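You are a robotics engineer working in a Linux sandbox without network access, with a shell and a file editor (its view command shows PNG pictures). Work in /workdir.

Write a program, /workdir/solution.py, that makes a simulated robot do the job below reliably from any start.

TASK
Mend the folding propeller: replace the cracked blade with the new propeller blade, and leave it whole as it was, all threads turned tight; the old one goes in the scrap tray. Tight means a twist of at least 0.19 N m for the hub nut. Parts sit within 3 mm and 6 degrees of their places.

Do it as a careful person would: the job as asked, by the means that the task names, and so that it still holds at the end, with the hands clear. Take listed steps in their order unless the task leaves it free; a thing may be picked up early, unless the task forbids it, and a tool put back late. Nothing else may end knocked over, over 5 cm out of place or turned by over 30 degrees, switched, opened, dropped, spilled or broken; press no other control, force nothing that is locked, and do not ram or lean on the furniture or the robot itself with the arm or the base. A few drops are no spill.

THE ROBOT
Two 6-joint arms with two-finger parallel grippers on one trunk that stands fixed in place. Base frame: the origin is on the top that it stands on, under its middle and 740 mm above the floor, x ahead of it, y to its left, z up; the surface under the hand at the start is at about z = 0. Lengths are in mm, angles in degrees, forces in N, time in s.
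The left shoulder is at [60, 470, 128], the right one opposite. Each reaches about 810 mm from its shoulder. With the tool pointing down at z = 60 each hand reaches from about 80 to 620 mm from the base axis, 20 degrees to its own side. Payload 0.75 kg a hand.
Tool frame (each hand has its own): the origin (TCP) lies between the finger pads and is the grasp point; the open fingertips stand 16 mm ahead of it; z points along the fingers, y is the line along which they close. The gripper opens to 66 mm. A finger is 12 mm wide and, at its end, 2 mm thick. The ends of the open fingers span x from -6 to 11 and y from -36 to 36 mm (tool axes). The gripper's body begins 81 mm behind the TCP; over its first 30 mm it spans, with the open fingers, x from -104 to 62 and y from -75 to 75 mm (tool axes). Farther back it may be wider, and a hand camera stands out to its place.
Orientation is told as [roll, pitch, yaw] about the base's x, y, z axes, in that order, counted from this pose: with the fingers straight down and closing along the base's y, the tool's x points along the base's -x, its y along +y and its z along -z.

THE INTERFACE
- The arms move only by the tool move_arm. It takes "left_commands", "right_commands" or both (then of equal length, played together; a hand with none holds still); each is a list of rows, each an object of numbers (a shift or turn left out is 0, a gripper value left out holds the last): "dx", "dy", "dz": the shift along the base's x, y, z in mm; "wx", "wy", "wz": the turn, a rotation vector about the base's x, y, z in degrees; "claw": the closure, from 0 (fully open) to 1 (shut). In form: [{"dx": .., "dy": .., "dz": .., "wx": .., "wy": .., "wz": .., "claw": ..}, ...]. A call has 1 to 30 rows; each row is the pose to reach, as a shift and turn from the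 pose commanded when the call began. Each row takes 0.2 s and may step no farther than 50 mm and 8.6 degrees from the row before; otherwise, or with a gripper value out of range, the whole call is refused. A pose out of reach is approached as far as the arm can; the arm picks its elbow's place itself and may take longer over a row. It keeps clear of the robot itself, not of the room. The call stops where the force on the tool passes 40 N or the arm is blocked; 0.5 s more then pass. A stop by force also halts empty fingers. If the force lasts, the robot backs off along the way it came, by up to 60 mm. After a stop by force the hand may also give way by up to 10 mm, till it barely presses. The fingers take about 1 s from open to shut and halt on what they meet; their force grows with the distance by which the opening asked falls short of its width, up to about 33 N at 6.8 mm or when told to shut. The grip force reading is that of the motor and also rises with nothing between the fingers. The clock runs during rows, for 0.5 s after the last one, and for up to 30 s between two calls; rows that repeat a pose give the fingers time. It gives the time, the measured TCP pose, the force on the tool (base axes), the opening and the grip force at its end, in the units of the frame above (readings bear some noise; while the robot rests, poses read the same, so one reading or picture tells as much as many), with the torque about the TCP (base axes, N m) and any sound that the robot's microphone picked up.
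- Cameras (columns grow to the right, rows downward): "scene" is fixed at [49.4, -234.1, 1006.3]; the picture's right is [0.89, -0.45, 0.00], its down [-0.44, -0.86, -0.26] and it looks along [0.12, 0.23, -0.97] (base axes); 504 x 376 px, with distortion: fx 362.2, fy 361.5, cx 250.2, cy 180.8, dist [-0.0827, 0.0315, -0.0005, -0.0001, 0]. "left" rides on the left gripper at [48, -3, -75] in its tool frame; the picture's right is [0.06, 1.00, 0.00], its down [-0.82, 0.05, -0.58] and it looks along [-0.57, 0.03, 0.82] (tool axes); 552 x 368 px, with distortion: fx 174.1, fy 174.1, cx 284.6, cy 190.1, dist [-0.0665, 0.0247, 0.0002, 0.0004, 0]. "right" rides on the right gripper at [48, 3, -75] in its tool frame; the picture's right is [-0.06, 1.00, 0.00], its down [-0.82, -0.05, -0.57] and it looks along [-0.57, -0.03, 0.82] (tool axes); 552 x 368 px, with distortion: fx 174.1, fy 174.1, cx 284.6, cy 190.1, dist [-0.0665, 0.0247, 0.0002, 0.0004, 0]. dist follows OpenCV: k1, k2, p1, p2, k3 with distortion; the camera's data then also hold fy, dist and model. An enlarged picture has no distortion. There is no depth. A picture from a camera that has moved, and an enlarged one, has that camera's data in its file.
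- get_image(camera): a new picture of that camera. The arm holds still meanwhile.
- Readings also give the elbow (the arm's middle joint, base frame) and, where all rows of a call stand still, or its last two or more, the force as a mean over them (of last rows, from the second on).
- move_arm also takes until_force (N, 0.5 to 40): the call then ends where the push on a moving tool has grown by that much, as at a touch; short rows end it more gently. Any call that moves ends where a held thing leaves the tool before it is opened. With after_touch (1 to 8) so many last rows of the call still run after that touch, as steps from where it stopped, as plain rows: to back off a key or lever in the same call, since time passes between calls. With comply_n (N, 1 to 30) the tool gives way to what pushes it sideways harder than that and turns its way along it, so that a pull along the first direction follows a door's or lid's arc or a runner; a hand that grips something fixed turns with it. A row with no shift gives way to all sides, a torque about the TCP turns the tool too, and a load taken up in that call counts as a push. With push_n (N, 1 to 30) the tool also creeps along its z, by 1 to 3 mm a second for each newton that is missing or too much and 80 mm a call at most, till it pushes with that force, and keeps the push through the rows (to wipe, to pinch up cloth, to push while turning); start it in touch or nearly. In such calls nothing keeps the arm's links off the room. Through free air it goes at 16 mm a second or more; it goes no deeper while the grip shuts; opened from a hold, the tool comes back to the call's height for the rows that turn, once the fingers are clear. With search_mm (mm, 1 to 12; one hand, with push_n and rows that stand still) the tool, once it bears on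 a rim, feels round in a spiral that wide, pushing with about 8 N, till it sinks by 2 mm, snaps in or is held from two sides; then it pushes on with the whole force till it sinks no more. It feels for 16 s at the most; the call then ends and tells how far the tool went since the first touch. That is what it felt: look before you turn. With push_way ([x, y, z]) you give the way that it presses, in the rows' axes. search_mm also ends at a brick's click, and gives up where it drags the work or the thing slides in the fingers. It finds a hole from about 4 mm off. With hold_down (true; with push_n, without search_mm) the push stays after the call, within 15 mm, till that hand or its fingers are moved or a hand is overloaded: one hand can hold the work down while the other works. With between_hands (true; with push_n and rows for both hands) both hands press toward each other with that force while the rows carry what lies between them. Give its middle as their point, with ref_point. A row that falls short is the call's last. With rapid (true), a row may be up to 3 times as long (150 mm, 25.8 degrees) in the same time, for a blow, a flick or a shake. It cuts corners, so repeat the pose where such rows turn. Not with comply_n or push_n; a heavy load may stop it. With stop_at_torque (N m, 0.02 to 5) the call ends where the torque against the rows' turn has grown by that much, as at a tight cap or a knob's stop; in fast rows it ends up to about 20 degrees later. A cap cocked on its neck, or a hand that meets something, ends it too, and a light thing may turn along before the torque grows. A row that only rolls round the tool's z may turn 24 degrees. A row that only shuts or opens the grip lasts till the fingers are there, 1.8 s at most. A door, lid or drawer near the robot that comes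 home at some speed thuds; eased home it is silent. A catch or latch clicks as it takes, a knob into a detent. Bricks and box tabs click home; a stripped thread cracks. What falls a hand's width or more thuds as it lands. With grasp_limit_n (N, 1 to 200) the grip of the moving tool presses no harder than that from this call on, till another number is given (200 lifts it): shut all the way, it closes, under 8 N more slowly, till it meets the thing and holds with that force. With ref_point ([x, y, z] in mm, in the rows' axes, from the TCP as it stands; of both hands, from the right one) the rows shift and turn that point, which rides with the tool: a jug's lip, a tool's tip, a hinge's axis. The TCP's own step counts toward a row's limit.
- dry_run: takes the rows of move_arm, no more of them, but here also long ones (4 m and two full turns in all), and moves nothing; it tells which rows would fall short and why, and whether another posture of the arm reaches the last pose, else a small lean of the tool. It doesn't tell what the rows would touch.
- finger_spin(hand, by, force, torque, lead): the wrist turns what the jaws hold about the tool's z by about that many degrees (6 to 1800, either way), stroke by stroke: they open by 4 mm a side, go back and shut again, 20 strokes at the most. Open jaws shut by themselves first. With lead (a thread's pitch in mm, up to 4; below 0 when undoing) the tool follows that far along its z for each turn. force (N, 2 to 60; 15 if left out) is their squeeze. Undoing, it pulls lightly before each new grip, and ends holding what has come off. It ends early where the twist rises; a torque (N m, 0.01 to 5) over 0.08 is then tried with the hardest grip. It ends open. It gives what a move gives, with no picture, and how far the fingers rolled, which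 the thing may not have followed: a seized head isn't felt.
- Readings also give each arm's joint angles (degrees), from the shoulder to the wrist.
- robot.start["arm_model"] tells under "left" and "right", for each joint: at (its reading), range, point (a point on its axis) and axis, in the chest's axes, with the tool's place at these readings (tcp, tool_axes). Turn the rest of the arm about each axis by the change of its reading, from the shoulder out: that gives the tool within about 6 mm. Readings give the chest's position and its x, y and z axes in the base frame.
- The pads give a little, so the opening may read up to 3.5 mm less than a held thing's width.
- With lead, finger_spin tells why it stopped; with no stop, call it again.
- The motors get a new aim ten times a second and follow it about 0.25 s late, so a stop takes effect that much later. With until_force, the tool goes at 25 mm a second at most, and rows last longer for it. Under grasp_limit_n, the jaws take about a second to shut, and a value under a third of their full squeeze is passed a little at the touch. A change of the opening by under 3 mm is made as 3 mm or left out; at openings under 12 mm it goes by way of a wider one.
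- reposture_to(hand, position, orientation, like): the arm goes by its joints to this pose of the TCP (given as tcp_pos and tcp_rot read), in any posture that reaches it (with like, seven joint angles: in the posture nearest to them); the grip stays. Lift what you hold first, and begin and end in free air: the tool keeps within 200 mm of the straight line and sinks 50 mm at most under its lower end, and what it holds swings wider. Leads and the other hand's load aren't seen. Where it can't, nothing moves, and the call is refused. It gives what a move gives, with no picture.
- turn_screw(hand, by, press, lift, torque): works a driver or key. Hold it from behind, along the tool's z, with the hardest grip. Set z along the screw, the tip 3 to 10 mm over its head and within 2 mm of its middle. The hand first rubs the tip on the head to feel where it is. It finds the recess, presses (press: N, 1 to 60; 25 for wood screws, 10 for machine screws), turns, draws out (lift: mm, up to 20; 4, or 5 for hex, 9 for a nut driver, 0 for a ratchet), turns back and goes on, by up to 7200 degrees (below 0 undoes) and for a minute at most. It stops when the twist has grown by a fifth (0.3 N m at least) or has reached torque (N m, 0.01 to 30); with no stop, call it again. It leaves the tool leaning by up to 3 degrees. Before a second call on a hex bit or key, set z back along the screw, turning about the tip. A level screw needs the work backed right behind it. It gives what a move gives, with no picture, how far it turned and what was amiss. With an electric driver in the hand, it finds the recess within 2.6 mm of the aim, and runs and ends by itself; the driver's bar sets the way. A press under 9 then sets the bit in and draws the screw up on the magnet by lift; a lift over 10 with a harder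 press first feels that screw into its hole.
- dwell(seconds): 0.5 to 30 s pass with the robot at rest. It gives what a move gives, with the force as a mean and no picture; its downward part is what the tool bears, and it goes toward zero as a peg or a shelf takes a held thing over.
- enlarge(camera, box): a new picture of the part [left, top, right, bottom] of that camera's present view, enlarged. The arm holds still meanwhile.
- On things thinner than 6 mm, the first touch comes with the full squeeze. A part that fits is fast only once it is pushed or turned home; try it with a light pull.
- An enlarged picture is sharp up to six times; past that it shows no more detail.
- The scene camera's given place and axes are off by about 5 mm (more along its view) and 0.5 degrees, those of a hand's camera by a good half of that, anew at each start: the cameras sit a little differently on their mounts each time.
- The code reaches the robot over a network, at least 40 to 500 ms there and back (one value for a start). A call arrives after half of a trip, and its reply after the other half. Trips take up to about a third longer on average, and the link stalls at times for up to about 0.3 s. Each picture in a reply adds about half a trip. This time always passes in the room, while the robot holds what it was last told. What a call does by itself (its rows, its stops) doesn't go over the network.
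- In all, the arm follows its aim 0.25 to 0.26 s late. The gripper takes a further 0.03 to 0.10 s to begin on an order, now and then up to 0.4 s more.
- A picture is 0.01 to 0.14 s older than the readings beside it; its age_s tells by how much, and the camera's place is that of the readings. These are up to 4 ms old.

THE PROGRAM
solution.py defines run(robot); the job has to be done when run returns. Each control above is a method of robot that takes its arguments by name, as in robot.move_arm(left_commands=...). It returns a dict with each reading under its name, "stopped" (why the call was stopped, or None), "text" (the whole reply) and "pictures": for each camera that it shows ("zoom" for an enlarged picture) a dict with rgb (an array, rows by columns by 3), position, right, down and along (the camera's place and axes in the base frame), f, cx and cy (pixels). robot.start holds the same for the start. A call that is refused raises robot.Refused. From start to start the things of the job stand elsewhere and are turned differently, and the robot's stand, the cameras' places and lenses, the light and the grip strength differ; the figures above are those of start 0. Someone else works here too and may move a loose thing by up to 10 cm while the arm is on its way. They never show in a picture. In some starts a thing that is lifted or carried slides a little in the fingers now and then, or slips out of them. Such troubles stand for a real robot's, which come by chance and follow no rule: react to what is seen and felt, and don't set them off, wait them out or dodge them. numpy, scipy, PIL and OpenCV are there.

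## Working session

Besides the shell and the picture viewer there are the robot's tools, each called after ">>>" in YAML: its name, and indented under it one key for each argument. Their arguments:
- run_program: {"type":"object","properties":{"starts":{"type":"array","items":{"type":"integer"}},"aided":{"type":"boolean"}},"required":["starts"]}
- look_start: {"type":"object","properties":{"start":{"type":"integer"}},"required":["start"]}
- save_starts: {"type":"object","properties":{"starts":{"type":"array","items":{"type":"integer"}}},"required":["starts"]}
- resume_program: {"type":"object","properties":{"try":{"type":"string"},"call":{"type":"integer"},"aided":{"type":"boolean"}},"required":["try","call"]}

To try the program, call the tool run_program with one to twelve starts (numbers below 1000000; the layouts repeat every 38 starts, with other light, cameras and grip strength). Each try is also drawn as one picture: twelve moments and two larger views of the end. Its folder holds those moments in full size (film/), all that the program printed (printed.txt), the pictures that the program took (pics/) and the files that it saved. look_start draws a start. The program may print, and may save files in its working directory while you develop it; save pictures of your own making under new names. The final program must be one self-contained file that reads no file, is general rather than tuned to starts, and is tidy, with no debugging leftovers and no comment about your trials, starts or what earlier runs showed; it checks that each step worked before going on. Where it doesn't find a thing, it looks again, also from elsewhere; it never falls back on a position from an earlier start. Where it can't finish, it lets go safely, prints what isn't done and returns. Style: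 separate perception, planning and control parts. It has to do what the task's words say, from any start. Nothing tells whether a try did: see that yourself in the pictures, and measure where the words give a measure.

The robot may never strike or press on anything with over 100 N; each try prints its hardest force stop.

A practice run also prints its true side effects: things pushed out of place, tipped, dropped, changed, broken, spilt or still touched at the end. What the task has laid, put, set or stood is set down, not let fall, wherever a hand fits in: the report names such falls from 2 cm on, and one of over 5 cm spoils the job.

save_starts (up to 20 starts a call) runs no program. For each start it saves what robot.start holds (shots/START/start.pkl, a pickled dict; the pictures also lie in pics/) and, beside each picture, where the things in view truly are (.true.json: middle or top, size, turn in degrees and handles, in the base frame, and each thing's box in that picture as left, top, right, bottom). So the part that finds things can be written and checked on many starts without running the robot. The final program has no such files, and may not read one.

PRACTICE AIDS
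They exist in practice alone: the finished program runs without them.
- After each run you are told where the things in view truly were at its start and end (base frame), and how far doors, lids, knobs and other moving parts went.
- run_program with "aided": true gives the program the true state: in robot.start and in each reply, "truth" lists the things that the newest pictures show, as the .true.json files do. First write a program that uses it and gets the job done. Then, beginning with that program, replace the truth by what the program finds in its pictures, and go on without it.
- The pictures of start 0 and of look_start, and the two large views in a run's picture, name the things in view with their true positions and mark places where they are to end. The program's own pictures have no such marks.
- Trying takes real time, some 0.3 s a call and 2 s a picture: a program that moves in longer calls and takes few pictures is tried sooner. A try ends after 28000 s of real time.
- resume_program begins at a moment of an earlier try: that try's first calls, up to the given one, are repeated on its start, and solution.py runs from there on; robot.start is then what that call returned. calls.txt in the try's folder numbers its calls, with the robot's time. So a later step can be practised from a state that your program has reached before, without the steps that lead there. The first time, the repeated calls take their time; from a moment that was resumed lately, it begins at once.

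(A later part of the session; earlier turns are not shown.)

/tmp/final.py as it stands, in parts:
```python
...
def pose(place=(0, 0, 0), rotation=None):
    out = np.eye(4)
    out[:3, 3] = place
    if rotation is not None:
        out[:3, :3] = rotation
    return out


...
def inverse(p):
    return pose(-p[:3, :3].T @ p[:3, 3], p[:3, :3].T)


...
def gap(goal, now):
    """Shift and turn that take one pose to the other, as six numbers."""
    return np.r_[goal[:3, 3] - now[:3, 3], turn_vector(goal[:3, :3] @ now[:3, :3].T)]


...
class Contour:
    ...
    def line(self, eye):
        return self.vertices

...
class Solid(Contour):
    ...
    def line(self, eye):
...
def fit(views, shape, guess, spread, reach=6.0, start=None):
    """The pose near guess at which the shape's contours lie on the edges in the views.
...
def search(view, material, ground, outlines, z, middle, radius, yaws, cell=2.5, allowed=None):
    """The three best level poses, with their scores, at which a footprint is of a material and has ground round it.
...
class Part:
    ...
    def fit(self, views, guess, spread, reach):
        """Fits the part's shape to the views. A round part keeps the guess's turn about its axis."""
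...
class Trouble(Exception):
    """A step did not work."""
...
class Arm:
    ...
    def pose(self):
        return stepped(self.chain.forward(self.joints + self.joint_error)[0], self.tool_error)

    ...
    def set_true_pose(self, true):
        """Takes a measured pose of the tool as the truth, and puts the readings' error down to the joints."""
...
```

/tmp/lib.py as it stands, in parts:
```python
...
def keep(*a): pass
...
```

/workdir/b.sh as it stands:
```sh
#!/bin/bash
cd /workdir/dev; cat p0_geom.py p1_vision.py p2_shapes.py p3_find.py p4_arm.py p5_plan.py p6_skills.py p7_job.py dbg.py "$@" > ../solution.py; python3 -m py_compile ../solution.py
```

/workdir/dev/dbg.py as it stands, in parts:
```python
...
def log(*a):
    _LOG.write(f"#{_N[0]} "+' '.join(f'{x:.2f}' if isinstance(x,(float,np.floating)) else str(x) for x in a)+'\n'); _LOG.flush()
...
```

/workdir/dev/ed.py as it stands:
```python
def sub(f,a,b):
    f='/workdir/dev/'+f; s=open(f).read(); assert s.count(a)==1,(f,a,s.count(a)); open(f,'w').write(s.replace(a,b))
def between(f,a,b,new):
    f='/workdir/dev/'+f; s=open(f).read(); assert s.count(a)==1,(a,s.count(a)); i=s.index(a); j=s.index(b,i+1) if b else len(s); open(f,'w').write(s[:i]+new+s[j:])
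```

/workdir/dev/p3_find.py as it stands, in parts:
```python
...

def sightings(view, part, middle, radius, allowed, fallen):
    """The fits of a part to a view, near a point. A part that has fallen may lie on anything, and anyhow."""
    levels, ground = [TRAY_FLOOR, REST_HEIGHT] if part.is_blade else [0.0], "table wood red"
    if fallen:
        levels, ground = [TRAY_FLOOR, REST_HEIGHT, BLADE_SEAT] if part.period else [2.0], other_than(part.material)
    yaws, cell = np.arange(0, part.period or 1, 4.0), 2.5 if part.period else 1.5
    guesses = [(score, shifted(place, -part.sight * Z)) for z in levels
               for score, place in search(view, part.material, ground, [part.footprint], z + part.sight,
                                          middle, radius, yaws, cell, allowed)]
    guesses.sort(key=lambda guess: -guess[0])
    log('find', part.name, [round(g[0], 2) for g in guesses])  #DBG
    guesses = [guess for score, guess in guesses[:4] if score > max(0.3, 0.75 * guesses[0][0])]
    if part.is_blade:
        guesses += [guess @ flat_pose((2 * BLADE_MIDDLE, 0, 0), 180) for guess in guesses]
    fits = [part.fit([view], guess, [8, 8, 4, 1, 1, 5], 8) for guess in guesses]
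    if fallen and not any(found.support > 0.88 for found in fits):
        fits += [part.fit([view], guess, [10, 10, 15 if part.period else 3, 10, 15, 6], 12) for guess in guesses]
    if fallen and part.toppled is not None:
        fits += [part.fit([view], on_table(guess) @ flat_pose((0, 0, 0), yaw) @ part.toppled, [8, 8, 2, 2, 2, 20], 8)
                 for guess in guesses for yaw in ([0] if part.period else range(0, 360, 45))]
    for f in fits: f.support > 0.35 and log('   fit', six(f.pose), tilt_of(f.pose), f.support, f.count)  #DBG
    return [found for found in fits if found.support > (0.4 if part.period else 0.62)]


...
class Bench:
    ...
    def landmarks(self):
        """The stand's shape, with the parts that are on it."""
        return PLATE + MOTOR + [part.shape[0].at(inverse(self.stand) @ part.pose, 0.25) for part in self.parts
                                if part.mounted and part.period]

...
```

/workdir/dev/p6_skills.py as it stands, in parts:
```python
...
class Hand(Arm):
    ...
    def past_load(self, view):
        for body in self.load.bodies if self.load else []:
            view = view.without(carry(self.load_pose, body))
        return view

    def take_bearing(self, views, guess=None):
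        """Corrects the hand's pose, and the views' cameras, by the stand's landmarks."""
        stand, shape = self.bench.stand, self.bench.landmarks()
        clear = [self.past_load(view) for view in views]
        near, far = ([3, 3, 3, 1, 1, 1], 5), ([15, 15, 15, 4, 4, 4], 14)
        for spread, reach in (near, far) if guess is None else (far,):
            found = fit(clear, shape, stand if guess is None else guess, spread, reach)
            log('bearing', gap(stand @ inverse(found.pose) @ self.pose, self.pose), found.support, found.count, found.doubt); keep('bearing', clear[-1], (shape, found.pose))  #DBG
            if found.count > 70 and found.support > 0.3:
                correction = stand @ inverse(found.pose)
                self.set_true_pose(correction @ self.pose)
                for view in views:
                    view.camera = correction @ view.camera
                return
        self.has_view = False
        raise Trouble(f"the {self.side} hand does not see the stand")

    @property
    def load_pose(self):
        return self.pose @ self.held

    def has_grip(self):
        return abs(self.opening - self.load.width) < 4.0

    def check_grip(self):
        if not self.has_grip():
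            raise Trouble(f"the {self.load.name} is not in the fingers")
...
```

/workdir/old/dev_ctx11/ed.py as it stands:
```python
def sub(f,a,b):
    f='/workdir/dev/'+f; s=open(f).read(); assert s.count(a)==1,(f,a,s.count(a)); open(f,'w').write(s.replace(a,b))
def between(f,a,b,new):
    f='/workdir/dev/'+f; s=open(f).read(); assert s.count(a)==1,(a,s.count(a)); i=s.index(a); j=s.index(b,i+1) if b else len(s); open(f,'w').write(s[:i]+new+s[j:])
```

```bash
cd /workdir; cat dev/p7*.py
```

```text
# ============================================================================
# The job
# ============================================================================

LOOKOUTS = [(200, 150, 230), (200, 380, 230)]
ATTEMPTS = 9


class Job:
    def __init__(self, robot):
        self.link, self.bench = Link(robot), Bench()
        self.hands = [Hand(self.link, side, self.bench) for side in ("left", "right")]
        self.fitter, self.nut_is_undone = None, False

    def use(self, hand):
        """Clears the table of the other hand."""
        for other in self.hands:
            if other is not hand:
                other.retire()
        return hand

    def nearest(self, place):
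        return min(self.hands, key=lambda hand: norm(hand.chain.shoulder - place[:3, 3]) - 20 * hand.sign)

    def hunt(self, what, finder, hands=None):
        """Looks for a thing with the scene camera, and then with the hands from several places."""
        self.use(None)
        found = finder(self.link.look("scene"))
        for hand in hands or self.hands:
            for x, y, z in LOOKOUTS:
                if found is None:
                    self.use(hand).travel(tool_pose((x, y * hand.sign, z), hand.home_yaw))
                    found = finder(hand.past_load(hand.see()[0]))
        if found is None:
            raise Trouble(f"the {what} is not to be seen")
        return found

    def survey(self):
        bench, seats = self.bench, BLADE_SEATS
        for hand in self.hands:
            hand.anchor()
            hand.open_to(FULL_OPENING)
        self.use(None)
        self.link.call("dwell", seconds=0.5)
        for hand in self.hands:
            hand.look()
        scene = self.link.look("scene")
        keep('scene', scene)  #DBG
        bench.stand = self.hunt("stand", lambda view: find_stand(view, *WORK_AREA, np.arange(-88, 90, 4.0)))
        bench.good.seat, bench.cracked.seat = seats
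        self.fitter = self.nearest(bench.stand)
        for part, z in ((bench.bar, BAR_SEAT), (bench.nut, NUT_SEAT), (bench.spinner, NUT_SEAT)):
            part.seat = flat_pose((0, 0, z), self.fitter.home_yaw)
        for part in (bench.good, bench.cracked, bench.bar, bench.nut, bench.spinner):
            bench.mount(part)
        views, marks = [scene], np.zeros(2)
        for hand in sorted(self.hands, key=lambda hand: hand is self.fitter):
            self.use(hand).gauge_camera()
            hand.travel(hand.over_stand(0, 70 * hand.sign, SURVEY_HEIGHT))
            view = hand.see()[0]
            guess = find_stand(view, bench.stand[:3, 3], 60, yaw_of(bench.stand) + np.arange(-10, 11, 2.0))
            hand.take_bearing([view], bench.stand if guess is None else guess)
            hand.take_bearing([view])
            views.append(view)
            for k, seat in enumerate(seats):
                place = bench.stand @ seat
                close = self.link.look_closer(hand.side, view, carry(place, WING_BODY[4:].reshape(-1, 3)))
                hand.hide_fingers(close)
                mark = blemish(close, place)
                log('blemish', k, mark); keep(f'wing{k}', close, ([], place))  #DBG
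                marks[k] += mark or 0.0
        bad = int(np.argmax(marks))
        bench.good.seat, bench.cracked.seat, bench.new.seat = seats[1 - bad], seats[bad], seats[bad]
        bench.mount(bench.good)
        bench.mount(bench.cracked)
        columns = [(np.zeros(3), 42.0, 3.0)] + [(hand.chain.shoulder, 55.0, 40.0) for hand in self.hands]
        bench.room = Room(views, bench.stand, columns)
        cv2.imwrite('room.png', np.hstack([bench.room.bare * 3, bench.room.depth * 3]).clip(0, 255).astype(np.uint8))  #DBG

    def holder(self, part):
        return next((hand for hand in self.hands if hand.load is part), None)

    def locate(self, part):
        """Finds a part whose place is in doubt: on its seat, near where it was, or anywhere on the table."""
        bench = self.bench
        part.mounted = False
        if part.pose is not None:
            if norm(gap(part.pose, bench.stand @ part.seat)[:2]) < 25:
                part.lost = part.fallen = not self.use(self.fitter).look_on_stand(part)
                if part.mounted:
                    return
            try:
                return self.use(self.nearest(part.pose)).look_over(part)
            except Trouble as trouble:
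                print(f"Looking further: {trouble}.")
        part.pose = self.hunt(part.name, lambda view: bench.find(view, part, *WORK_AREA))
        self.use(self.nearest(part.pose)).look_over(part)

    def pick_up(self, part, places):
        bench = self.bench
        if part.lost or part.pose is None:
            self.locate(part)
        if part.period and part.on_side(part.pose):
            hand = self.use(self.nearest(part.pose))
            return hand.drag(part, *plan_topple(hand, bench, part))
        if part.fallen and part in (bench.good, bench.new):
            self.use(self.nearest(part.pose)).see_which_way_up(part)
        hands = sorted(self.hands, key=lambda hand: hand is not self.fitter)
        hand, grip, part.pose = plan_grip(hands, bench, part, places)
        part.seat = facing(part, part.seat, hand.home_yaw)
        tool, may_drag = part.pose @ grip, part is bench.bar or (part.is_blade and part.fallen)
        self.use(hand)
        if part is bench.nut and not self.nut_is_undone:
            hand.unscrew()
            hand.close_on(part)
            hand.lift_off()
            self.nut_is_undone = True
        elif part.mounted:
            hand.take_from_stand(part, grip)
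        elif may_drag and (hand.has_balked_at(tool) or clash(bench, bench.relief(part), tool, part.width + 20) > 3):
            hand.drag(part, *plan_drag(hand, bench, part))
        else:
            hand.take_from_table(part, grip)

    def take(self, part, places=()):
        """Gives a hand that holds a part and can bring it to one of the places.

        Where the hand that reaches the part cannot, it sets the part down for the other one."""
        for _ in range(14):
            hand = self.holder(part)
            if hand is None:
                self.pick_up(part, places)
            elif part.inverted:
                self.use(hand).turn_over()
            elif hand.holds_askew():
                self.use(hand).put_down(plan_parking(hand, hand, self.bench))
                part.lost = part.fallen = True
            elif not places or hand.can_bring([facing(part, place, hand.home_yaw) for place in places]):
                return self.use(hand)
            else:
                other = next(other for other in self.hands if other is not hand)
                self.use(hand).put_down(plan_parking(hand, other, self.bench))
        raise Trouble(f"no hand has got the {part.name}")

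    def set_aside(self, part):
        hand = self.take(part)
        hand.put_down(plan_parking(hand, self.fitter, self.bench))

    def find_tray(self):
        self.bench.tray = self.hunt("scrap tray", lambda view: find_tray(view, *TRAY_AREA), self.hands[::-1])

    def update_tray(self, seen):
        """Notes where a hand saw the tray, or else looks for it. Tells whether it has kept its place."""
        was = self.bench.tray
        if seen is None:
            self.find_tray()
        else:
            self.bench.tray = seen
        return norm(gap(self.bench.tray, was)[:2]) < (10 if seen is None else 40)

    def scrap(self):
        bench, part = self.bench, self.bench.cracked
        if not self.holder(part):
            self.find_tray()
            if part.lost:
                self.locate(part)
            if in_tray(bench.tray, part.pose) and hindrance(bench, bench.relief(part), part, part.pose) > 3:
                return
        hand = self.take(part, tray_places(bench.tray))
        for _ in range(4):
            if self.update_tray(self.use(hand).spot_tray()):
                break
        self.use(hand).put_down(hand.easiest(tray_places(bench.tray)))
        part.lost = True
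        hand.open_to(FULL_OPENING)
        hand.travel(at_height(part.pose @ pose(-30 * X) @ inverse(hand.held), CARRY_HEIGHT + 30))
        view = hand.see()[0]
        found = part.fit([view], part.pose, [5, 5, 3, 2, 2, 3], 10)
        log('in tray', six(found.pose), gap(found.pose, part.pose), found.support, found.count); keep('intray', view, (part.shape, found.pose))  #DBG
        self.update_tray(find_tray(view, bench.tray[:3, 3], 130))
        if found.support < 0.4 or not in_tray(bench.tray, found.pose):
            raise Trouble("the cracked blade is not seen in the tray")
        part.pose, part.lost = found.pose, False

    def fit_part(self, part, height, push, slack):
        """Puts a part on the stand at this height. push: how far the aim may go beyond; slack: the miss allowed."""
        hand = self.take(part, [self.bench.stand @ part.seat])
        hand.slide_on()
        hand.press_home(height, push, slack)
        hand.release()
        hand.check_seat(part, height, slack)

    def check_good_blade(self):
        """Puts the good blade back if it has been knocked off its seat."""
        good = self.bench.good
        if good.lost and not self.holder(good):
            self.locate(good)
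        if not good.mounted:
            self.fit_part(good, BLADE_SEAT, 5, 7.0)

    def steps(self):
        bench = self.bench
        return [("look the propeller over", self.survey),
                ("take the spinner off", lambda: self.set_aside(bench.spinner)),
                ("take the hub nut off", lambda: self.set_aside(bench.nut)),
                ("take the clamp bar off", lambda: self.set_aside(bench.bar)),
                ("put the cracked blade in the scrap tray", self.scrap),
                ("fit the new blade", lambda: self.fit_part(bench.new, BLADE_SEAT, 5, 7.0)),
                ("keep the good blade in its place", self.check_good_blade),
                ("fit the clamp bar", lambda: self.fit_part(bench.bar, BAR_SEAT, 8, 1.5)),
                ("start the hub nut", lambda: self.fit_part(bench.nut, THREAD_START, 5, 2.0)),
                ("turn the hub nut tight", lambda: self.use(self.fitter).screw_tight()),
                ("press the spinner on", lambda: self.fit_part(bench.spinner, NUT_SEAT, 20, 1.5))]

    def attempt(self, name, step):
        """Tries a step a few times. Tells whether it worked."""
        for _ in range(ATTEMPTS):
            try:
                step()
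                return True
            except (Trouble, ValueError, cv2.error) as trouble:
                if not isinstance(trouble, Trouble): log(traceback.format_exc()); print('EXCEPTION', traceback.format_exc())  #DBG
                print(f"Could not {name}: {trouble}.")
                log('TROUBLE', trouble, _T[0]); truth('')  #DBG
                self.bench.good.lost = True
            for hand in self.hands:
                try:
                    hand.come_free()
                except Trouble as trouble:
                    print(f"While backing away: {trouble}.")
        return False

    def let_go(self):
        for hand in self.hands:
            if hand.load:
                self.use(hand).put_down(plan_parking(hand, hand, self.bench))

    def run(self):
        steps = self.steps()
        log('=====', steps[0][0], _T[0])  #DBG
        while steps and self.attempt(*steps[0]):
            steps.pop(0)
            log('=====', steps[0][0] if steps else 'end', _T[0])  #DBG
        self.attempt("let go", self.let_go)
        self.attempt("clear the hands", lambda: self.use(None))
        print("Not done: " + "; ".join(name for name, _ in steps) + "." if steps else "The propeller is mended.")


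def run(robot):
    robot = Rec(robot)  #DBG
    Job(robot).run()
```

View /workdir/runs/053_start185/v205_bearing.png

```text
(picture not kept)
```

```bash
cd /workdir; cat /tmp/lib.py; grep -n "bearing" runs/053_start185/log.txt | sed -n 30,70p | cut -c1-200; cat dev/dbg.py | head -120
```

```text
import pickle,glob,sys,numpy as np
def log(*a): pass
def keep(*a): pass
def truth(*a): pass
def st(*a): pass
def six(p): return p[:3,3]
src=''.join(open(f'/workdir/dev/{f}').read() for f in ['p0_geom.py','p1_vision.py','p2_shapes.py','p3_find.py','p4_arm.py','p5_plan.py','p6_skills.py'])
exec(src)
np.set_printoptions(precision=2,suppress=True,linewidth=170)
def load(f):
    d,P=pickle.load(open(f,'rb')); v=View.__new__(View); v.__dict__=d; v.image=v.image.astype(np.float32); return v,P
183:#223 bearing [-0.8   0.3  -0.   -0.09 -0.54 -0.06] 0.30 162 [0.04 0.18 0.13 0.23 0.15 0.07]
184:#223 bearing [ 0.24  0.74  0.05 -0.14  0.22 -0.07] 0.29 158 [0.04 0.18 0.13 0.23 0.18 0.07]
235:#264 bearing [ 0.49  0.23  0.02 -0.09  0.35 -0.11] 0.37 224 [0.05 0.21 0.22 0.26 0.18 0.06]
237:#267 bearing [ 0.62 -0.02  0.12  0.04  0.49 -0.02] 0.33 191 [0.04 0.19 0.16 0.24 0.16 0.06]
239:#270 bearing [-1.02 -0.19 -0.16  0.01 -0.66  0.07] 0.31 170 [0.04 0.18 0.14 0.23 0.15 0.06]
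241:#279 bearing [ 0.86 -0.03  0.3   0.01  0.65 -0.2 ] 0.31 174 [0.04 0.18 0.14 0.23 0.15 0.06]
245:#282 bearing [-0.38 -0.02  0.13 -0.02 -0.38  0.21] 0.30 160 [0.04 0.18 0.14 0.23 0.17 0.07]
246:#282 bearing [-0.91  0.15  0.15 -0.07 -0.75  0.18] 0.29 159 [0.04 0.18 0.14 0.24 0.17 0.07]
297:#323 bearing [-0.67  0.45 -1.43  0.09 -0.48  0.25] 0.38 234 [0.04 0.2  0.2  0.25 0.17 0.05]
299:#326 bearing [ 0.34 -0.5   0.89 -0.14  0.19 -0.08] 0.34 193 [0.04 0.19 0.16 0.24 0.17 0.06]
301:#329 bearing [ 0.11 -0.28  0.67 -0.12 -0.18  0.2 ] 0.31 175 [0.04 0.17 0.14 0.22 0.15 0.06]
303:#338 bearing [ 0.26 -0.05 -0.    0.07  0.33 -0.22] 0.30 167 [0.04 0.18 0.14 0.22 0.15 0.06]
304:#338 bearing [ 0.01  0.31  0.01  0.08  0.16 -0.21] 0.30 170 [0.04 0.18 0.13 0.23 0.15 0.06]
307:#341 bearing [-0.41  0.16 -0.16  0.06 -0.5  -0.01] 0.30 164 [0.04 0.18 0.13 0.22 0.16 0.07]
308:#341 bearing [ 0.06  0.02 -0.14  0.06 -0.16 -0.02] 0.29 162 [0.04 0.18 0.13 0.22 0.15 0.06]
359:#386 bearing [-0.4   0.04 -0.17  0.06 -0.31  0.07] 0.39 232 [0.05 0.2  0.22 0.26 0.17 0.06]
361:#389 bearing [ 0.36 -0.13 -0.25 -0.01  0.24 -0.02] 0.34 186 [0.04 0.2  0.17 0.24 0.17 0.06]
363:#392 bearing [-0.28  0.39 -0.01  0.06 -0.14  0.05] 0.31 172 [0.04 0.18 0.14 0.23 0.15 0.06]
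365:#400 bearing [-0.27  0.36  0.31 -0.05 -0.26  0.05] 0.31 175 [0.04 0.17 0.13 0.23 0.15 0.06]
368:#403 bearing [-0.11 -0.42 -0.17  0.    0.09 -0.08] 0.29 159 [0.04 0.18 0.14 0.23 0.17 0.07]
369:#403 bearing [ 0.04  0.19 -0.11 -0.03  0.2  -0.09] 0.29 159 [0.04 0.18 0.13 0.23 0.17 0.07]
422:#448 bearing [-0.19 -0.32 -0.19  0.01  0.09 -0.06] 0.38 228 [0.05 0.2  0.22 0.26 0.18 0.06]
424:#451 bearing [-0.15 -0.02 -0.04 -0.01 -0.05  0.03] 0.32 184 [0.04 0.19 0.15 0.24 0.16 0.06]
426:#454 bearing [ 0.18 -0.5   0.39 -0.03 -0.28  0.06] 0.29 162 [0.04 0.17 0.13 0.22 0.16 0.06]
427:#454 bearing [ 0.72 -0.27  0.41 -0.07  0.1   0.04] 0.30 168 [0.04 0.18 0.14 0.23 0.16 0.06]
429:#463 bearing [-0.16  0.11 -0.24  0.1   0.14 -0.06] 0.30 168 [0.04 0.18 0.13 0.23 0.15 0.07]
430:#463 bearing [ 0.52  0.57 -0.21  0.07  0.6  -0.08] 0.31 173 [0.04 0.18 0.14 0.24 0.16 0.07]
433:#466 bearing [-0.67 -0.61  0.18 -0.02 -0.48  0.01] 0.29 159 [0.04 0.17 0.13 0.23 0.15 0.07]
434:#466 bearing [-0.82 -0.44  0.2  -0.09 -0.58 -0.02] 0.29 159 [0.04 0.18 0.14 0.23 0.15 0.07]
485:#508 bearing [-1.15  0.1  -0.01 -0.06 -0.76  0.07] 0.37 224 [0.05 0.21 0.21 0.26 0.19 0.06]
487:#511 bearing [-1.36  0.24 -0.01 -0.01 -0.65  0.02] 0.34 195 [0.04 0.19 0.16 0.24 0.15 0.06]
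489:#514 bearing [ 0.54 -1.27  0.52 -0.11 -0.51  0.13] 0.30 160 [0.04 0.18 0.15 0.22 0.16 0.07]
490:#514 bearing [ 2.53 -1.33  0.63 -0.21  0.83  0.11] 0.30 162 [0.05 0.18 0.16 0.23 0.15 0.07]
492:#523 bearing [ 0.78 -0.67  0.31  0.09  0.32 -0.02] 0.33 176 [0.05 0.18 0.16 0.22 0.15 0.06]
495:#531 bearing [-0.05  0.05  0.68 -0.   -0.05 -0.05] 0.29 162 [0.04 0.18 0.15 0.22 0.16 0.07]
496:#531 bearing [-0.8  -0.02  0.61 -0.01 -0.55 -0.05] 0.30 166 [0.04 0.19 0.15 0.23 0.16 0.07]
548:#572 bearing [-2.04  1.35 -0.98  0.2  -0.61  0.06] 0.38 227 [0.04 0.2  0.2  0.26 0.17 0.06]
550:#575 bearing [ 1.01 -0.06  0.4  -0.07  0.34  0.09] 0.32 186 [0.04 0.19 0.15 0.23 0.16 0.06]
553:#578 bearing [-0.46 -1.43  0.52 -0.18 -0.44  0.1 ] 0.30 162 [0.05 0.18 0.15 0.22 0.15 0.07]
554:#578 bearing [ 0.12 -1.56  0.55 -0.24 -0.03  0.11] 0.29 158 [0.05 0.19 0.15 0.23 0.16 0.07]
606:#621 bearing [ 0.18  0.1  -0.24  0.02  0.   -0.03] 0.37 223 [0.04 0.2  0.2  0.25 0.18 0.06]
import pickle, os, glob, json, time, traceback
np.set_printoptions(precision=2, suppress=True, linewidth=170)
_LOG=open('log.txt','w'); _N=[0]; _REC=[]; _L=[None]; _T=[0.0]
REPLAY=None
KEEP=True
def log(*a):
    _LOG.write(f"#{_N[0]} "+' '.join(f'{x:.2f}' if isinstance(x,(float,np.floating)) else str(x) for x in a)+'\n'); _LOG.flush()
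def six(p):
    R=p[:3,:3]
    if R[2,2]<0: R=R@FINGERS_DOWN
    return np.r_[p[:3,3],Rotation.from_matrix(R).as_euler('xyz',degrees=True)]
def _pack(r):
    r=dict(r); r['pictures']={k:{**v,'rgb':cv2.imencode('.png',np.asarray(v['rgb'],np.uint8))[1].tobytes()} for k,v in (r.get('pictures') or {}).items()}
    return r
def _unpack(r):
    r=dict(r); r['pictures']={k:{**v,'rgb':cv2.imdecode(np.frombuffer(v['rgb'],np.uint8),1)} for k,v in (r.get('pictures') or {}).items()}
    return r
class Rec:
    def __init__(self,robot):
        self.robot=robot; self.old=[]; self.Refused=robot.Refused
        self.start=robot.start
        if REPLAY:
            old=pickle.load(open(f'/workdir/runs/{REPLAY[0]}/rec.pkl','rb'))
            self.start=_unpack(old[0][2]); self.old=old[1:REPLAY[1]+1]
        _REC.append(('start',{},_pack(self.start))); _L[0]=self.start
    def __getattr__(self,name):
        def f(**kw):
            if self.old:
                n,k,r=self.old.pop(0); assert n==name,(n,name,_N[0])
                r=_unpack(r)
            else:
                try: r=getattr(self.robot,name)(**kw)
                except self.Refused as e:
                    log('REFUSED',name,e); raise
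            _N[0]+=1; _L[0]=r; _REC.append((name,kw,_pack(r))); _T[0]=r.get('time',_T[0])
            if r.get('stopped'): log('STOPPED',name,r['stopped'][:110])
            for l in r['text'].split('\n'):
                if l.startswith('heard'): log(l)
            return r
        return f
def st(a,tag=''):
    log(tag,a.side,six(a.pose),'F',a.reading('force'),'T',a.reading('torque'),'w',a.opening,'g',a.reading('grasp_force'),'t',_T[0])
def truth(*names):
    for t in _L[0].get('truth') or []:
        if 'centre' in t and any(n in t['name'] for n in names): log('   truth',t['name'],t['centre'],t['yaw'],t['tilt'])
def extra(r): log('   text:',' | '.join(l for l in r['text'].split('\n') if not l.startswith(('left','right','chest','time'))))
def keep(tag,view,*items):
    if not KEEP: return
    im=np.clip(view.image,0,255).astype(np.uint8)[:,:,::-1].copy()
    im[view.hidden>0]=im[view.hidden>0]*0.7+np.array([40,0,0])
    v=copy.copy(view); v.image=np.clip(v.image,0,255).astype(np.uint8)
    if KEEP==2 or KEEP is True: pickle.dump((v.__dict__,[p for s,p in items]),open(f'v{_N[0]:03d}_{tag}.pkl','wb'))
    for shape,place in items:
        for c in shape:
            pts=c.outline(carry(inverse(place),view.camera[:3,3]))[0]
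            if len(pts):
                for u in view.pixels(carry(place,pts))[::2]:
                    if abs(u).max()<2000: cv2.circle(im,tuple(np.round(u*8).astype(int)),5,(255,0,255),-1,cv2.LINE_AA,3)
    cv2.imwrite(f'v{_N[0]:03d}_{tag}.png',im)
def done(): pickle.dump(_REC,open('rec.pkl','wb'))

_run=run
def run(robot):
    try: _run(robot)
    except Exception:
        log(traceback.format_exc()); print(traceback.format_exc())
    finally: done()
```

```bash
cd /workdir; cat > /tmp/sup.py <<'E'
import re,glob,numpy as np
rows=[]
for f in sorted(glob.glob('runs/05[123]_start*/log.txt')):
    for l in open(f):
        m=re.search(r'bearing \[([^\]]*)\] ([\d.]+) (\d+)',l)
        if m: rows.append((f.split('/')[1],float(m.group(2)),int(m.group(3)),l.strip()[:110]))
s=np.array([r[1] for r in rows]); print(len(s)); print(np.histogram(s,np.arange(0,1.05,0.05)))
for r in rows:
    if r[1]<0.62 and '185' not in r[0]: print(r[0],r[3])
E
python3 /tmp/sup.py | head -80
```

```text
2453
(array([  0,   0,   0,   0,   0,  26,  19,   8,   2,   3,   8,  70, 226,
       505, 307, 207, 358, 286, 234, 194]), array([0.  , 0.05, 0.1 , 0.15, 0.2 , 0.25, 0.3 , 0.35, 0.4 , 0.45, 0.5 ,
       0.55, 0.6 , 0.65, 0.7 , 0.75, 0.8 , 0.85, 0.9 , 0.95, 1.  ]))
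051_start142 #324 bearing [-2.61  0.71  0.85  0.07  0.23 -0.01] 0.42 193 [0.13 0.12 0.25 0.15 0.3  0.07]
051_start142 #529 bearing [-0.19  0.03  0.    0.06 -0.23 -0.23] 0.59 636 [0.04 0.08 0.09 0.11 0.07 0.04]
051_start142 #596 bearing [-0.34 -0.08 -0.54  0.04  0.05 -0.11] 0.61 753 [0.04 0.1  0.11 0.13 0.07 0.04]
051_start143 #417 bearing [-0.42 -0.37 -0.32  0.07 -0.67  0.12] 0.58 168 [0.1  0.45 0.4  0.17 0.32 0.09]
051_start143 #420 bearing [ 0.67  1.46  0.13 -0.26  0.3   0.  ] 0.46 161 [0.09 0.25 0.25 0.12 0.22 0.06]
051_start143 #429 bearing [-0.32 -0.84  0.43  0.14 -0.22 -0.1 ] 0.50 178 [0.07 0.21 0.23 0.11 0.17 0.05]
051_start143 #437 bearing [-0.25 -0.6  -0.19  0.14 -0.01 -0.  ] 0.51 175 [0.07 0.22 0.24 0.12 0.19 0.05]
051_start143 #445 bearing [-0.1  -0.21  0.05 -0.16  0.05  0.11] 0.50 171 [0.08 0.22 0.24 0.12 0.19 0.05]
051_start143 #448 bearing [ 0.66  1.09 -0.31 -0.01  0.09 -0.05] 0.32 118 [0.06 0.27 0.21 0.1  0.22 0.04]
051_start143 #561 bearing [ 0.59  0.18 -0.04  0.09  0.04  0.13] 0.61 716 [0.03 0.09 0.09 0.11 0.06 0.04]
051_start143 #565 bearing [-0.02 -0.15  0.32 -0.04 -0.12 -0.05] 0.60 668 [0.04 0.08 0.09 0.11 0.07 0.04]
051_start143 #569 bearing [ 0.1   0.06 -0.14  0.07  0.09  0.03] 0.61 667 [0.04 0.08 0.09 0.11 0.07 0.04]
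051_start143 #573 bearing [ 0.1  -0.32  0.16  0.04 -0.02  0.01] 0.56 622 [0.04 0.09 0.09 0.12 0.06 0.04]
051_start143 #577 bearing [-0.03  0.05 -0.09 -0.02  0.02 -0.  ] 0.60 660 [0.04 0.09 0.09 0.12 0.07 0.04]
051_start143 #581 bearing [-0.15  0.18  0.01 -0.04 -0.02  0.01] 0.61 677 [0.04 0.08 0.09 0.11 0.06 0.04]
051_start143 #589 bearing [-0.18  0.17  0.05  0.06  0.02  0.03] 0.61 671 [0.04 0.08 0.09 0.11 0.06 0.04]
051_start143 #606 bearing [ 0.22  0.18 -0.   -0.04 -0.1   0.  ] 0.57 618 [0.04 0.08 0.09 0.11 0.06 0.04]
051_start143 #624 bearing [ 0.04 -0.18  0.11  0.02  0.    0.06] 0.61 666 [0.03 0.08 0.09 0.11 0.06 0.04]
051_start157 #158 bearing [-0.46 -2.1   1.61  0.03 -0.06  0.02] 0.53 325 [0.21 0.29 0.47 0.23 0.31 0.12]
051_start157 #469 bearing [-0.1   0.16  0.01 -0.01 -0.01 -0.03] 0.57 622 [0.04 0.08 0.1  0.11 0.06 0.04]
051_start157 #473 bearing [-0.02 -0.08 -0.13  0.06 -0.07  0.08] 0.58 629 [0.04 0.09 0.09 0.12 0.06 0.04]
051_start157 #485 bearing [-0.26 -0.54  0.3   0.21  0.08  0.  ] 0.58 636 [0.04 0.08 0.09 0.11 0.06 0.04]
051_start157 #585 bearing [-0.73 -0.14  0.9   0.09 -0.05  0.09] 0.55 673 [0.04 0.11 0.12 0.15 0.07 0.04]
051_start160 #164 bearing [ 1.33 -0.2   0.32  0.43 -0.55 -0.27] 0.54 125 [0.21 0.82 0.84 0.46 0.44 0.22]
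051_start160 #501 bearing [-0.29  0.15 -0.16 -0.05 -0.03 -0.1 ] 0.61 660 [0.04 0.09 0.1  0.11 0.06 0.04]
051_start160 #550 bearing [-0.23  0.64  0.49 -0.07 -0.01  0.08] 0.59 718 [0.04 0.09 0.12 0.12 0.08 0.04]
051_start162 #32 bearing [-0.1  -0.99 -0.14  0.09 -0.06 -0.03] 0.61 754 [0.03 0.09 0.1  0.12 0.06 0.04]
051_start162 #146 bearing [-3.94  4.71 -6.04  0.08 -0.22 -0.01] 0.56 278 [0.17 0.16 0.28 0.13 0.29 0.09]
051_start162 #518 bearing [ 0.08 -0.05  0.07  0.17  0.24 -0.42] 0.60 646 [0.03 0.08 0.09 0.11 0.07 0.04]
051_start162 #580 bearing [-0.18  0.4  -0.2  -0.04 -0.06  0.11] 0.58 714 [0.04 0.1  0.11 0.13 0.07 0.04]
051_start163 #135 bearing [ 0.47 -0.53  0.22 -0.1  -0.18 -0.24] 0.53 239 [0.06 0.17 0.22 0.18 0.13 0.06]
051_start163 #318 bearing [ 0.37 -1.42  1.26  0.02  0.66  0.32] 0.40 246 [0.1  0.19 0.35 0.18 0.29 0.06]
051_start164 #254 bearing [-0.67  1.38  0.57  0.15 -0.33 -0.05] 0.52 269 [0.22 0.32 0.51 0.23 0.28 0.12]
051_start164 #275 bearing [ 0.04  0.41  0.29 -0.13 -0.03  0.13] 0.50 259 [0.23 0.35 0.52 0.24 0.3  0.12]
051_start164 #628 bearing [-0.3  -1.    1.06  0.25 -0.05  0.12] 0.59 731 [0.04 0.1  0.11 0.13 0.07 0.04]
051_start165 #501 bearing [-0.21 -0.06 -0.21 -0.   -0.04 -0.11] 0.59 642 [0.04 0.08 0.09 0.11 0.07 0.04]
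051_start165 #543 bearing [-0.59  0.05  0.82  0.06  0.01  0.04] 0.59 731 [0.04 0.1  0.12 0.13 0.07 0.04]
051_start166 #32 bearing [ 0.3   1.33 -2.28 -0.17  0.21  0.12] 0.58 717 [0.04 0.1  0.11 0.13 0.07 0.04]
051_start166 #157 bearing [-0.87 -1.54  0.53  0.14 -0.54 -0.14] 0.46 125 [0.29 0.35 0.26 0.43 0.2  0.24]
051_start166 #457 bearing [-0.01 -0.01 -0.07  0.02 -0.11 -0.02] 0.61 672 [0.04 0.09 0.09 0.12 0.06 0.04]
051_start166 #498 bearing [-0.28  0.06 -0.23 -0.02  0.03 -0.38] 0.59 643 [0.04 0.08 0.09 0.11 0.07 0.04]
051_start166 #546 bearing [ 0.17  0.28  0.66 -0.03  0.07  0.05] 0.60 744 [0.03 0.1  0.11 0.13 0.07 0.04]
051_start167 #429 bearing [-0.02  0.19 -0.16 -0.04  0.01 -0.06] 0.61 654 [0.04 0.08 0.09 0.11 0.07 0.04]
051_start169 #424 bearing [ 0.16  0.   -0.25  0.01  0.02  0.02] 0.60 655 [0.04 0.08 0.09 0.11 0.06 0.04]
052_start170 #475 bearing [-0.16  0.2   0.79 -0.04  0.08  0.01] 0.58 732 [0.04 0.13 0.12 0.17 0.07 0.04]
052_start171 #415 bearing [-0.28 -0.08  0.   -0.04 -0.13 -0.11] 0.61 665 [0.04 0.08 0.09 0.11 0.07 0.04]
052_start171 #458 bearing [-0.06  0.14 -0.04 -0.01  0.05  0.05] 0.60 729 [0.04 0.09 0.11 0.13 0.07 0.04]
052_start172 #29 bearing [ 2.7   2.51 -0.82  0.22 -0.26 -0.08] 0.55 447 [0.07 0.16 0.29 0.17 0.13 0.06]
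052_start172 #32 bearing [-0.44  0.8  -0.06 -0.28 -0.05 -0.04] 0.61 737 [0.03 0.09 0.11 0.13 0.06 0.04]
052_start172 #68 bearing [ 0.02  0.24  0.3   0.1   0.03 -0.16] 0.61 658 [0.03 0.08 0.08 0.11 0.05 0.04]
052_start172 #345 bearing [ 0.   -0.09  0.01  0.03  0.01 -0.04] 0.61 666 [0.03 0.09 0.09 0.12 0.06 0.04]
052_start172 #349 bearing [ 0.18  0.28 -0.31  0.06 -0.04  0.03] 0.61 658 [0.04 0.09 0.09 0.12 0.06 0.05]
052_start172 #353 bearing [ 0.01 -0.06  0.11  0.02  0.06 -0.02] 0.60 653 [0.04 0.1  0.09 0.15 0.06 0.05]
052_start172 #357 bearing [ 0.01 -0.18  0.15  0.04 -0.06  0.02] 0.61 661 [0.03 0.1  0.09 0.14 0.06 0.04]
052_start172 #361 bearing [-0.12  0.12  0.07 -0.13  0.   -0.02] 0.61 662 [0.03 0.09 0.09 0.12 0.06 0.04]
052_start172 #413 bearing [-0.57  0.03  0.4  -0.16 -0.23 -0.15] 0.56 602 [0.05 0.11 0.1  0.15 0.06 0.05]
052_start172 #480 bearing [-0.11  0.46  0.1  -0.35 -0.02  0.17] 0.58 705 [0.04 0.1  0.11 0.13 0.07 0.04]
052_start173 #69 bearing [-0.13 -0.41  0.42 -0.   -0.   -0.86] 0.60 652 [0.03 0.09 0.08 0.13 0.05 0.04]
052_start173 #81 bearing [ 0.18  0.22  0.42  0.02  0.03 -0.25] 0.60 666 [0.04 0.09 0.09 0.12 0.05 0.04]
052_start173 #105 bearing [ 0.03  0.03 -0.18 -0.03 -0.1  -0.33] 0.61 689 [0.05 0.1  0.11 0.14 0.06 0.05]
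052_start174 #488 bearing [ 0.14 -0.5   0.51 -0.02 -0.04 -0.05] 0.58 727 [0.03 0.1  0.12 0.13 0.07 0.04]
052_start175 #382 bearing [-0.15  0.01  0.04  0.08 -0.1   0.1 ] 0.58 535 [0.05 0.12 0.17 0.15 0.09 0.06]
052_start175 #497 bearing [-0.01 -0.27  0.16 -0.04 -0.08 -0.04] 0.60 668 [0.04 0.08 0.08 0.11 0.07 0.04]
052_start175 #547 bearing [ 0.27  0.67  0.28 -0.06  0.    0.11] 0.58 713 [0.04 0.1  0.11 0.14 0.07 0.04]
052_start176 #487 bearing [ 0.36 -0.09  0.13  0.04 -0.01 -0.2 ] 0.61 672 [0.04 0.08 0.09 0.1  0.06 0.04]
052_start176 #557 bearing [ 0.23  0.14  0.34  0.02 -0.11  0.06] 0.59 737 [0.04 0.1  0.11 0.13 0.07 0.04]
052_start177 #357 bearing [ 0.63 -1.18  0.11 -0.2  -0.18  0.27] 0.59 524 [0.07 0.14 0.23 0.17 0.12 0.06]
052_start177 #501 bearing [-0.57 -0.18  0.65 -0.05 -0.12 -0.06] 0.57 700 [0.04 0.12 0.11 0.16 0.08 0.04]
052_start178 #35 bearing [-0.05  0.31 -0.81 -0.06  0.03  0.05] 0.61 736 [0.03 0.09 0.1  0.13 0.06 0.04]
052_start178 #74 bearing [-0.37  0.17 -0.26 -0.22 -0.05  0.13] 0.56 599 [0.04 0.09 0.09 0.11 0.06 0.05]
052_start178 #332 bearing [ 0.09 -0.45 -0.26  0.07 -0.06 -0.02] 0.60 693 [0.03 0.08 0.08 0.11 0.06 0.04]
052_start178 #336 bearing [ 0.11 -0.24  0.37  0.16  0.05 -0.01] 0.60 650 [0.03 0.08 0.09 0.12 0.06 0.04]
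052_start178 #340 bearing [ 0.14  0.05 -0.04 -0.11 -0.01  0.01] 0.61 664 [0.03 0.09 0.09 0.12 0.06 0.04]
052_start178 #352 bearing [-0.07  0.01  0.02 -0.06  0.02 -0.03] 0.61 662 [0.03 0.08 0.09 0.12 0.06 0.04]
052_start178 #356 bearing [ 0.04  0.23 -0.17  0.03 -0.03  0.04] 0.60 654 [0.03 0.09 0.09 0.12 0.06 0.04]
052_start178 #360 bearing [ 0.03 -0.12 -0.    0.07  0.02  0.02] 0.61 664 [0.03 0.09 0.08 0.12 0.06 0.04]
```

```bash
cd /workdir; cp -r dev old/dev_ctx12; cd dev; cat off.py | head -40; python3 - <<'E'
from ed import *
between('p6_skills.py','''    def take_bearing(self, views, guess=None):''','''    @property
    def load_pose''','''    def take_bearing(self, views, guess=None):
        """Corrects the hand's pose, and the views' cameras, by the stand's landmarks."""
        stand = self.bench.stand
        found = fit_stand([self.past_load(view) for view in views], self.bench.landmarks(), stand, guess)
        log('bearing', gap(stand @ inverse(found.pose) @ self.pose, self.pose), found.support, found.count, found.doubt); keep('bearing', self.past_load(views[-1]), (self.bench.landmarks(), found.pose))  #DBG
        if found.count < 70 or found.support < 0.3:
            self.has_view = False
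            raise Trouble(f"the {self.side} hand does not see the stand")
        correction = stand @ inverse(found.pose)
        self.set_true_pose(correction @ self.pose)
        for view in views:
            view.camera = correction @ view.camera

''')
sub('p3_find.py','''def sightings(''','''def fit_stand(views, shape, expected, guess=None):
    """Where the stand seems to be in a hand's views: close to where it is expected, or else farther off.

    Its long edges alone would fit anywhere along it, so a poor fit is tried again from other places on that line."""
    near, far = ([3, 3, 3, 1, 1, 1], 5), ([15, 15, 15, 4, 4, 4], 14)
    trials = [(expected, *near), (expected, *far)] if guess is None else [(guess, *far)]
    trials += [(trials[0][0] @ pose(along * Y), *far) for along in (12, -12, 24, -24)]
    fits = []
    for trial in trials:
        fits.append(fit(views, shape, *trial))
        log('   trial', gap(fits[-1].pose, expected), fits[-1].support, fits[-1].count) if len(fits) > 1 else 0  #DBG
        if fits[-1].support > 0.53 and fits[-1].count >= 70:
            return fits[-1]
    return max(fits, key=lambda found: found.count)


def sightings(''')
E
grep -n "def between" -A8 ed.py; sed -n '/def take_bearing/,/def has_grip/p' p6_skills.py; python3 off.py 053_start185 205 | tail -5; tail -12 /tmp/off/053_start185/log.txt | cut -c1-200
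```

```text
# offline replay: python3 off.py RUN LASTCALL  (needs a debug build in /tmp/offsol.py)
import sys,os,subprocess
run_,last=sys.argv[1],int(sys.argv[2])
src=''.join(open('/workdir/dev/'+f).read() for f in 'p0_geom.py p1_vision.py p2_shapes.py p3_find.py p4_arm.py p5_plan.py p6_skills.py p7_job.py dbg.py'.split())
src+=f"\nREPLAY=({run_!r},{last})\n"+''.join(open('/workdir/dev/'+f).read() for f in sys.argv[3:])
D='/tmp/off/'+run_; os.makedirs(D,exist_ok=True); os.chdir(D); os.system('rm -rf '+D+'/*')
open('sol.py','w').write(src); sys.path.insert(0,'.')
import sol
class R:
    start=None
    class Refused(Exception): pass
    def __getattr__(s,n): raise SystemExit
sol.run(R())
3:def between(f,a,b,new):
4-    f='/workdir/dev/'+f; s=open(f).read(); assert s.count(a)==1,(a,s.count(a)); i=s.index(a); j=s.index(b,i+1) if b else len(s); open(f,'w').write(s[:i]+new+s[j:])
    def take_bearing(self, views, guess=None):
        """Corrects the hand's pose, and the views' cameras, by the stand's landmarks."""
        stand = self.bench.stand
        found = fit_stand([self.past_load(view) for view in views], self.bench.landmarks(), stand, guess)
        log('bearing', gap(stand @ inverse(found.pose) @ self.pose, self.pose), found.support, found.count, found.doubt); keep('bearing', self.past_load(views[-1]), (self.bench.landmarks(), found.pose))  #DBG
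        if found.count < 70 or found.support < 0.3:
            self.has_view = False
            raise Trouble(f"the {self.side} hand does not see the stand")
        correction = stand @ inverse(found.pose)
        self.set_true_pose(correction @ self.pose)
        for view in views:
            view.camera = correction @ view.camera

    @property
    def load_pose(self):
        return self.pose @ self.held

    def has_grip(self):
#191    fit [ 251.29  332.36   17.01    0.04    0.81 -146.51] 0.81 0.39 102
#191    fit [125.53 248.75  15.97  -0.15   0.77  33.81] 0.78 1.00 261
#191    truth propeller blade [197.0, 270.0, 28.0] 34.00 0
#191    truth propeller blade [215.0, 53.0, 49.0] 90.00 0
#191    truth cracked blade [269.0, -387.0, 8.0] 150.00 0
#191    truth blade rest [195.0, 269.0, 12.0] -56.00 0
#195 close new blade [124.84 250.46  16.76  -0.11   0.65  33.67] [-0.84  1.59  1.65 -0.07  0.17 -0.14] 0.91 335 [0.05 0.05 0.22 0.31 0.24 0.05]
#199 shut on new blade left [141.06 261.12  33.86  -0.38  -7.3   33.74] F [2.3, -5.3, -0.3] T [0.25, 0.13, 0.1] w 17.00 g 33.50 t 312.90
#202 load new blade [20.7  -0.21 13.12 -0.33  7.85 -0.7 ] [-0.72 -0.21 -1.38 -0.07 -0.1  -0.72] 0.96 275 [0.03 0.03 0.11 0.3  0.08 0.08]
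#205 load new blade [20.72 -0.32 13.99 -0.42  8.89 -0.05] [ 0.01 -0.1   0.87 -0.08  1.04  0.67] 0.81 230 [0.05 0.04 0.2  0.48 0.16 0.14]
#205    trial [ 0.3  -6.53  5.02  0.21  0.11  0.11] 0.98 588
#205 bearing [-0.59  6.97 -4.88 -0.21 -0.11 -0.11] 0.98 588 [0.04 0.14 0.1  0.21 0.08 0.04]
```

```bash
cd /workdir; ./b.sh; wc -l solution.py
```

```text
2169 solution.py
```

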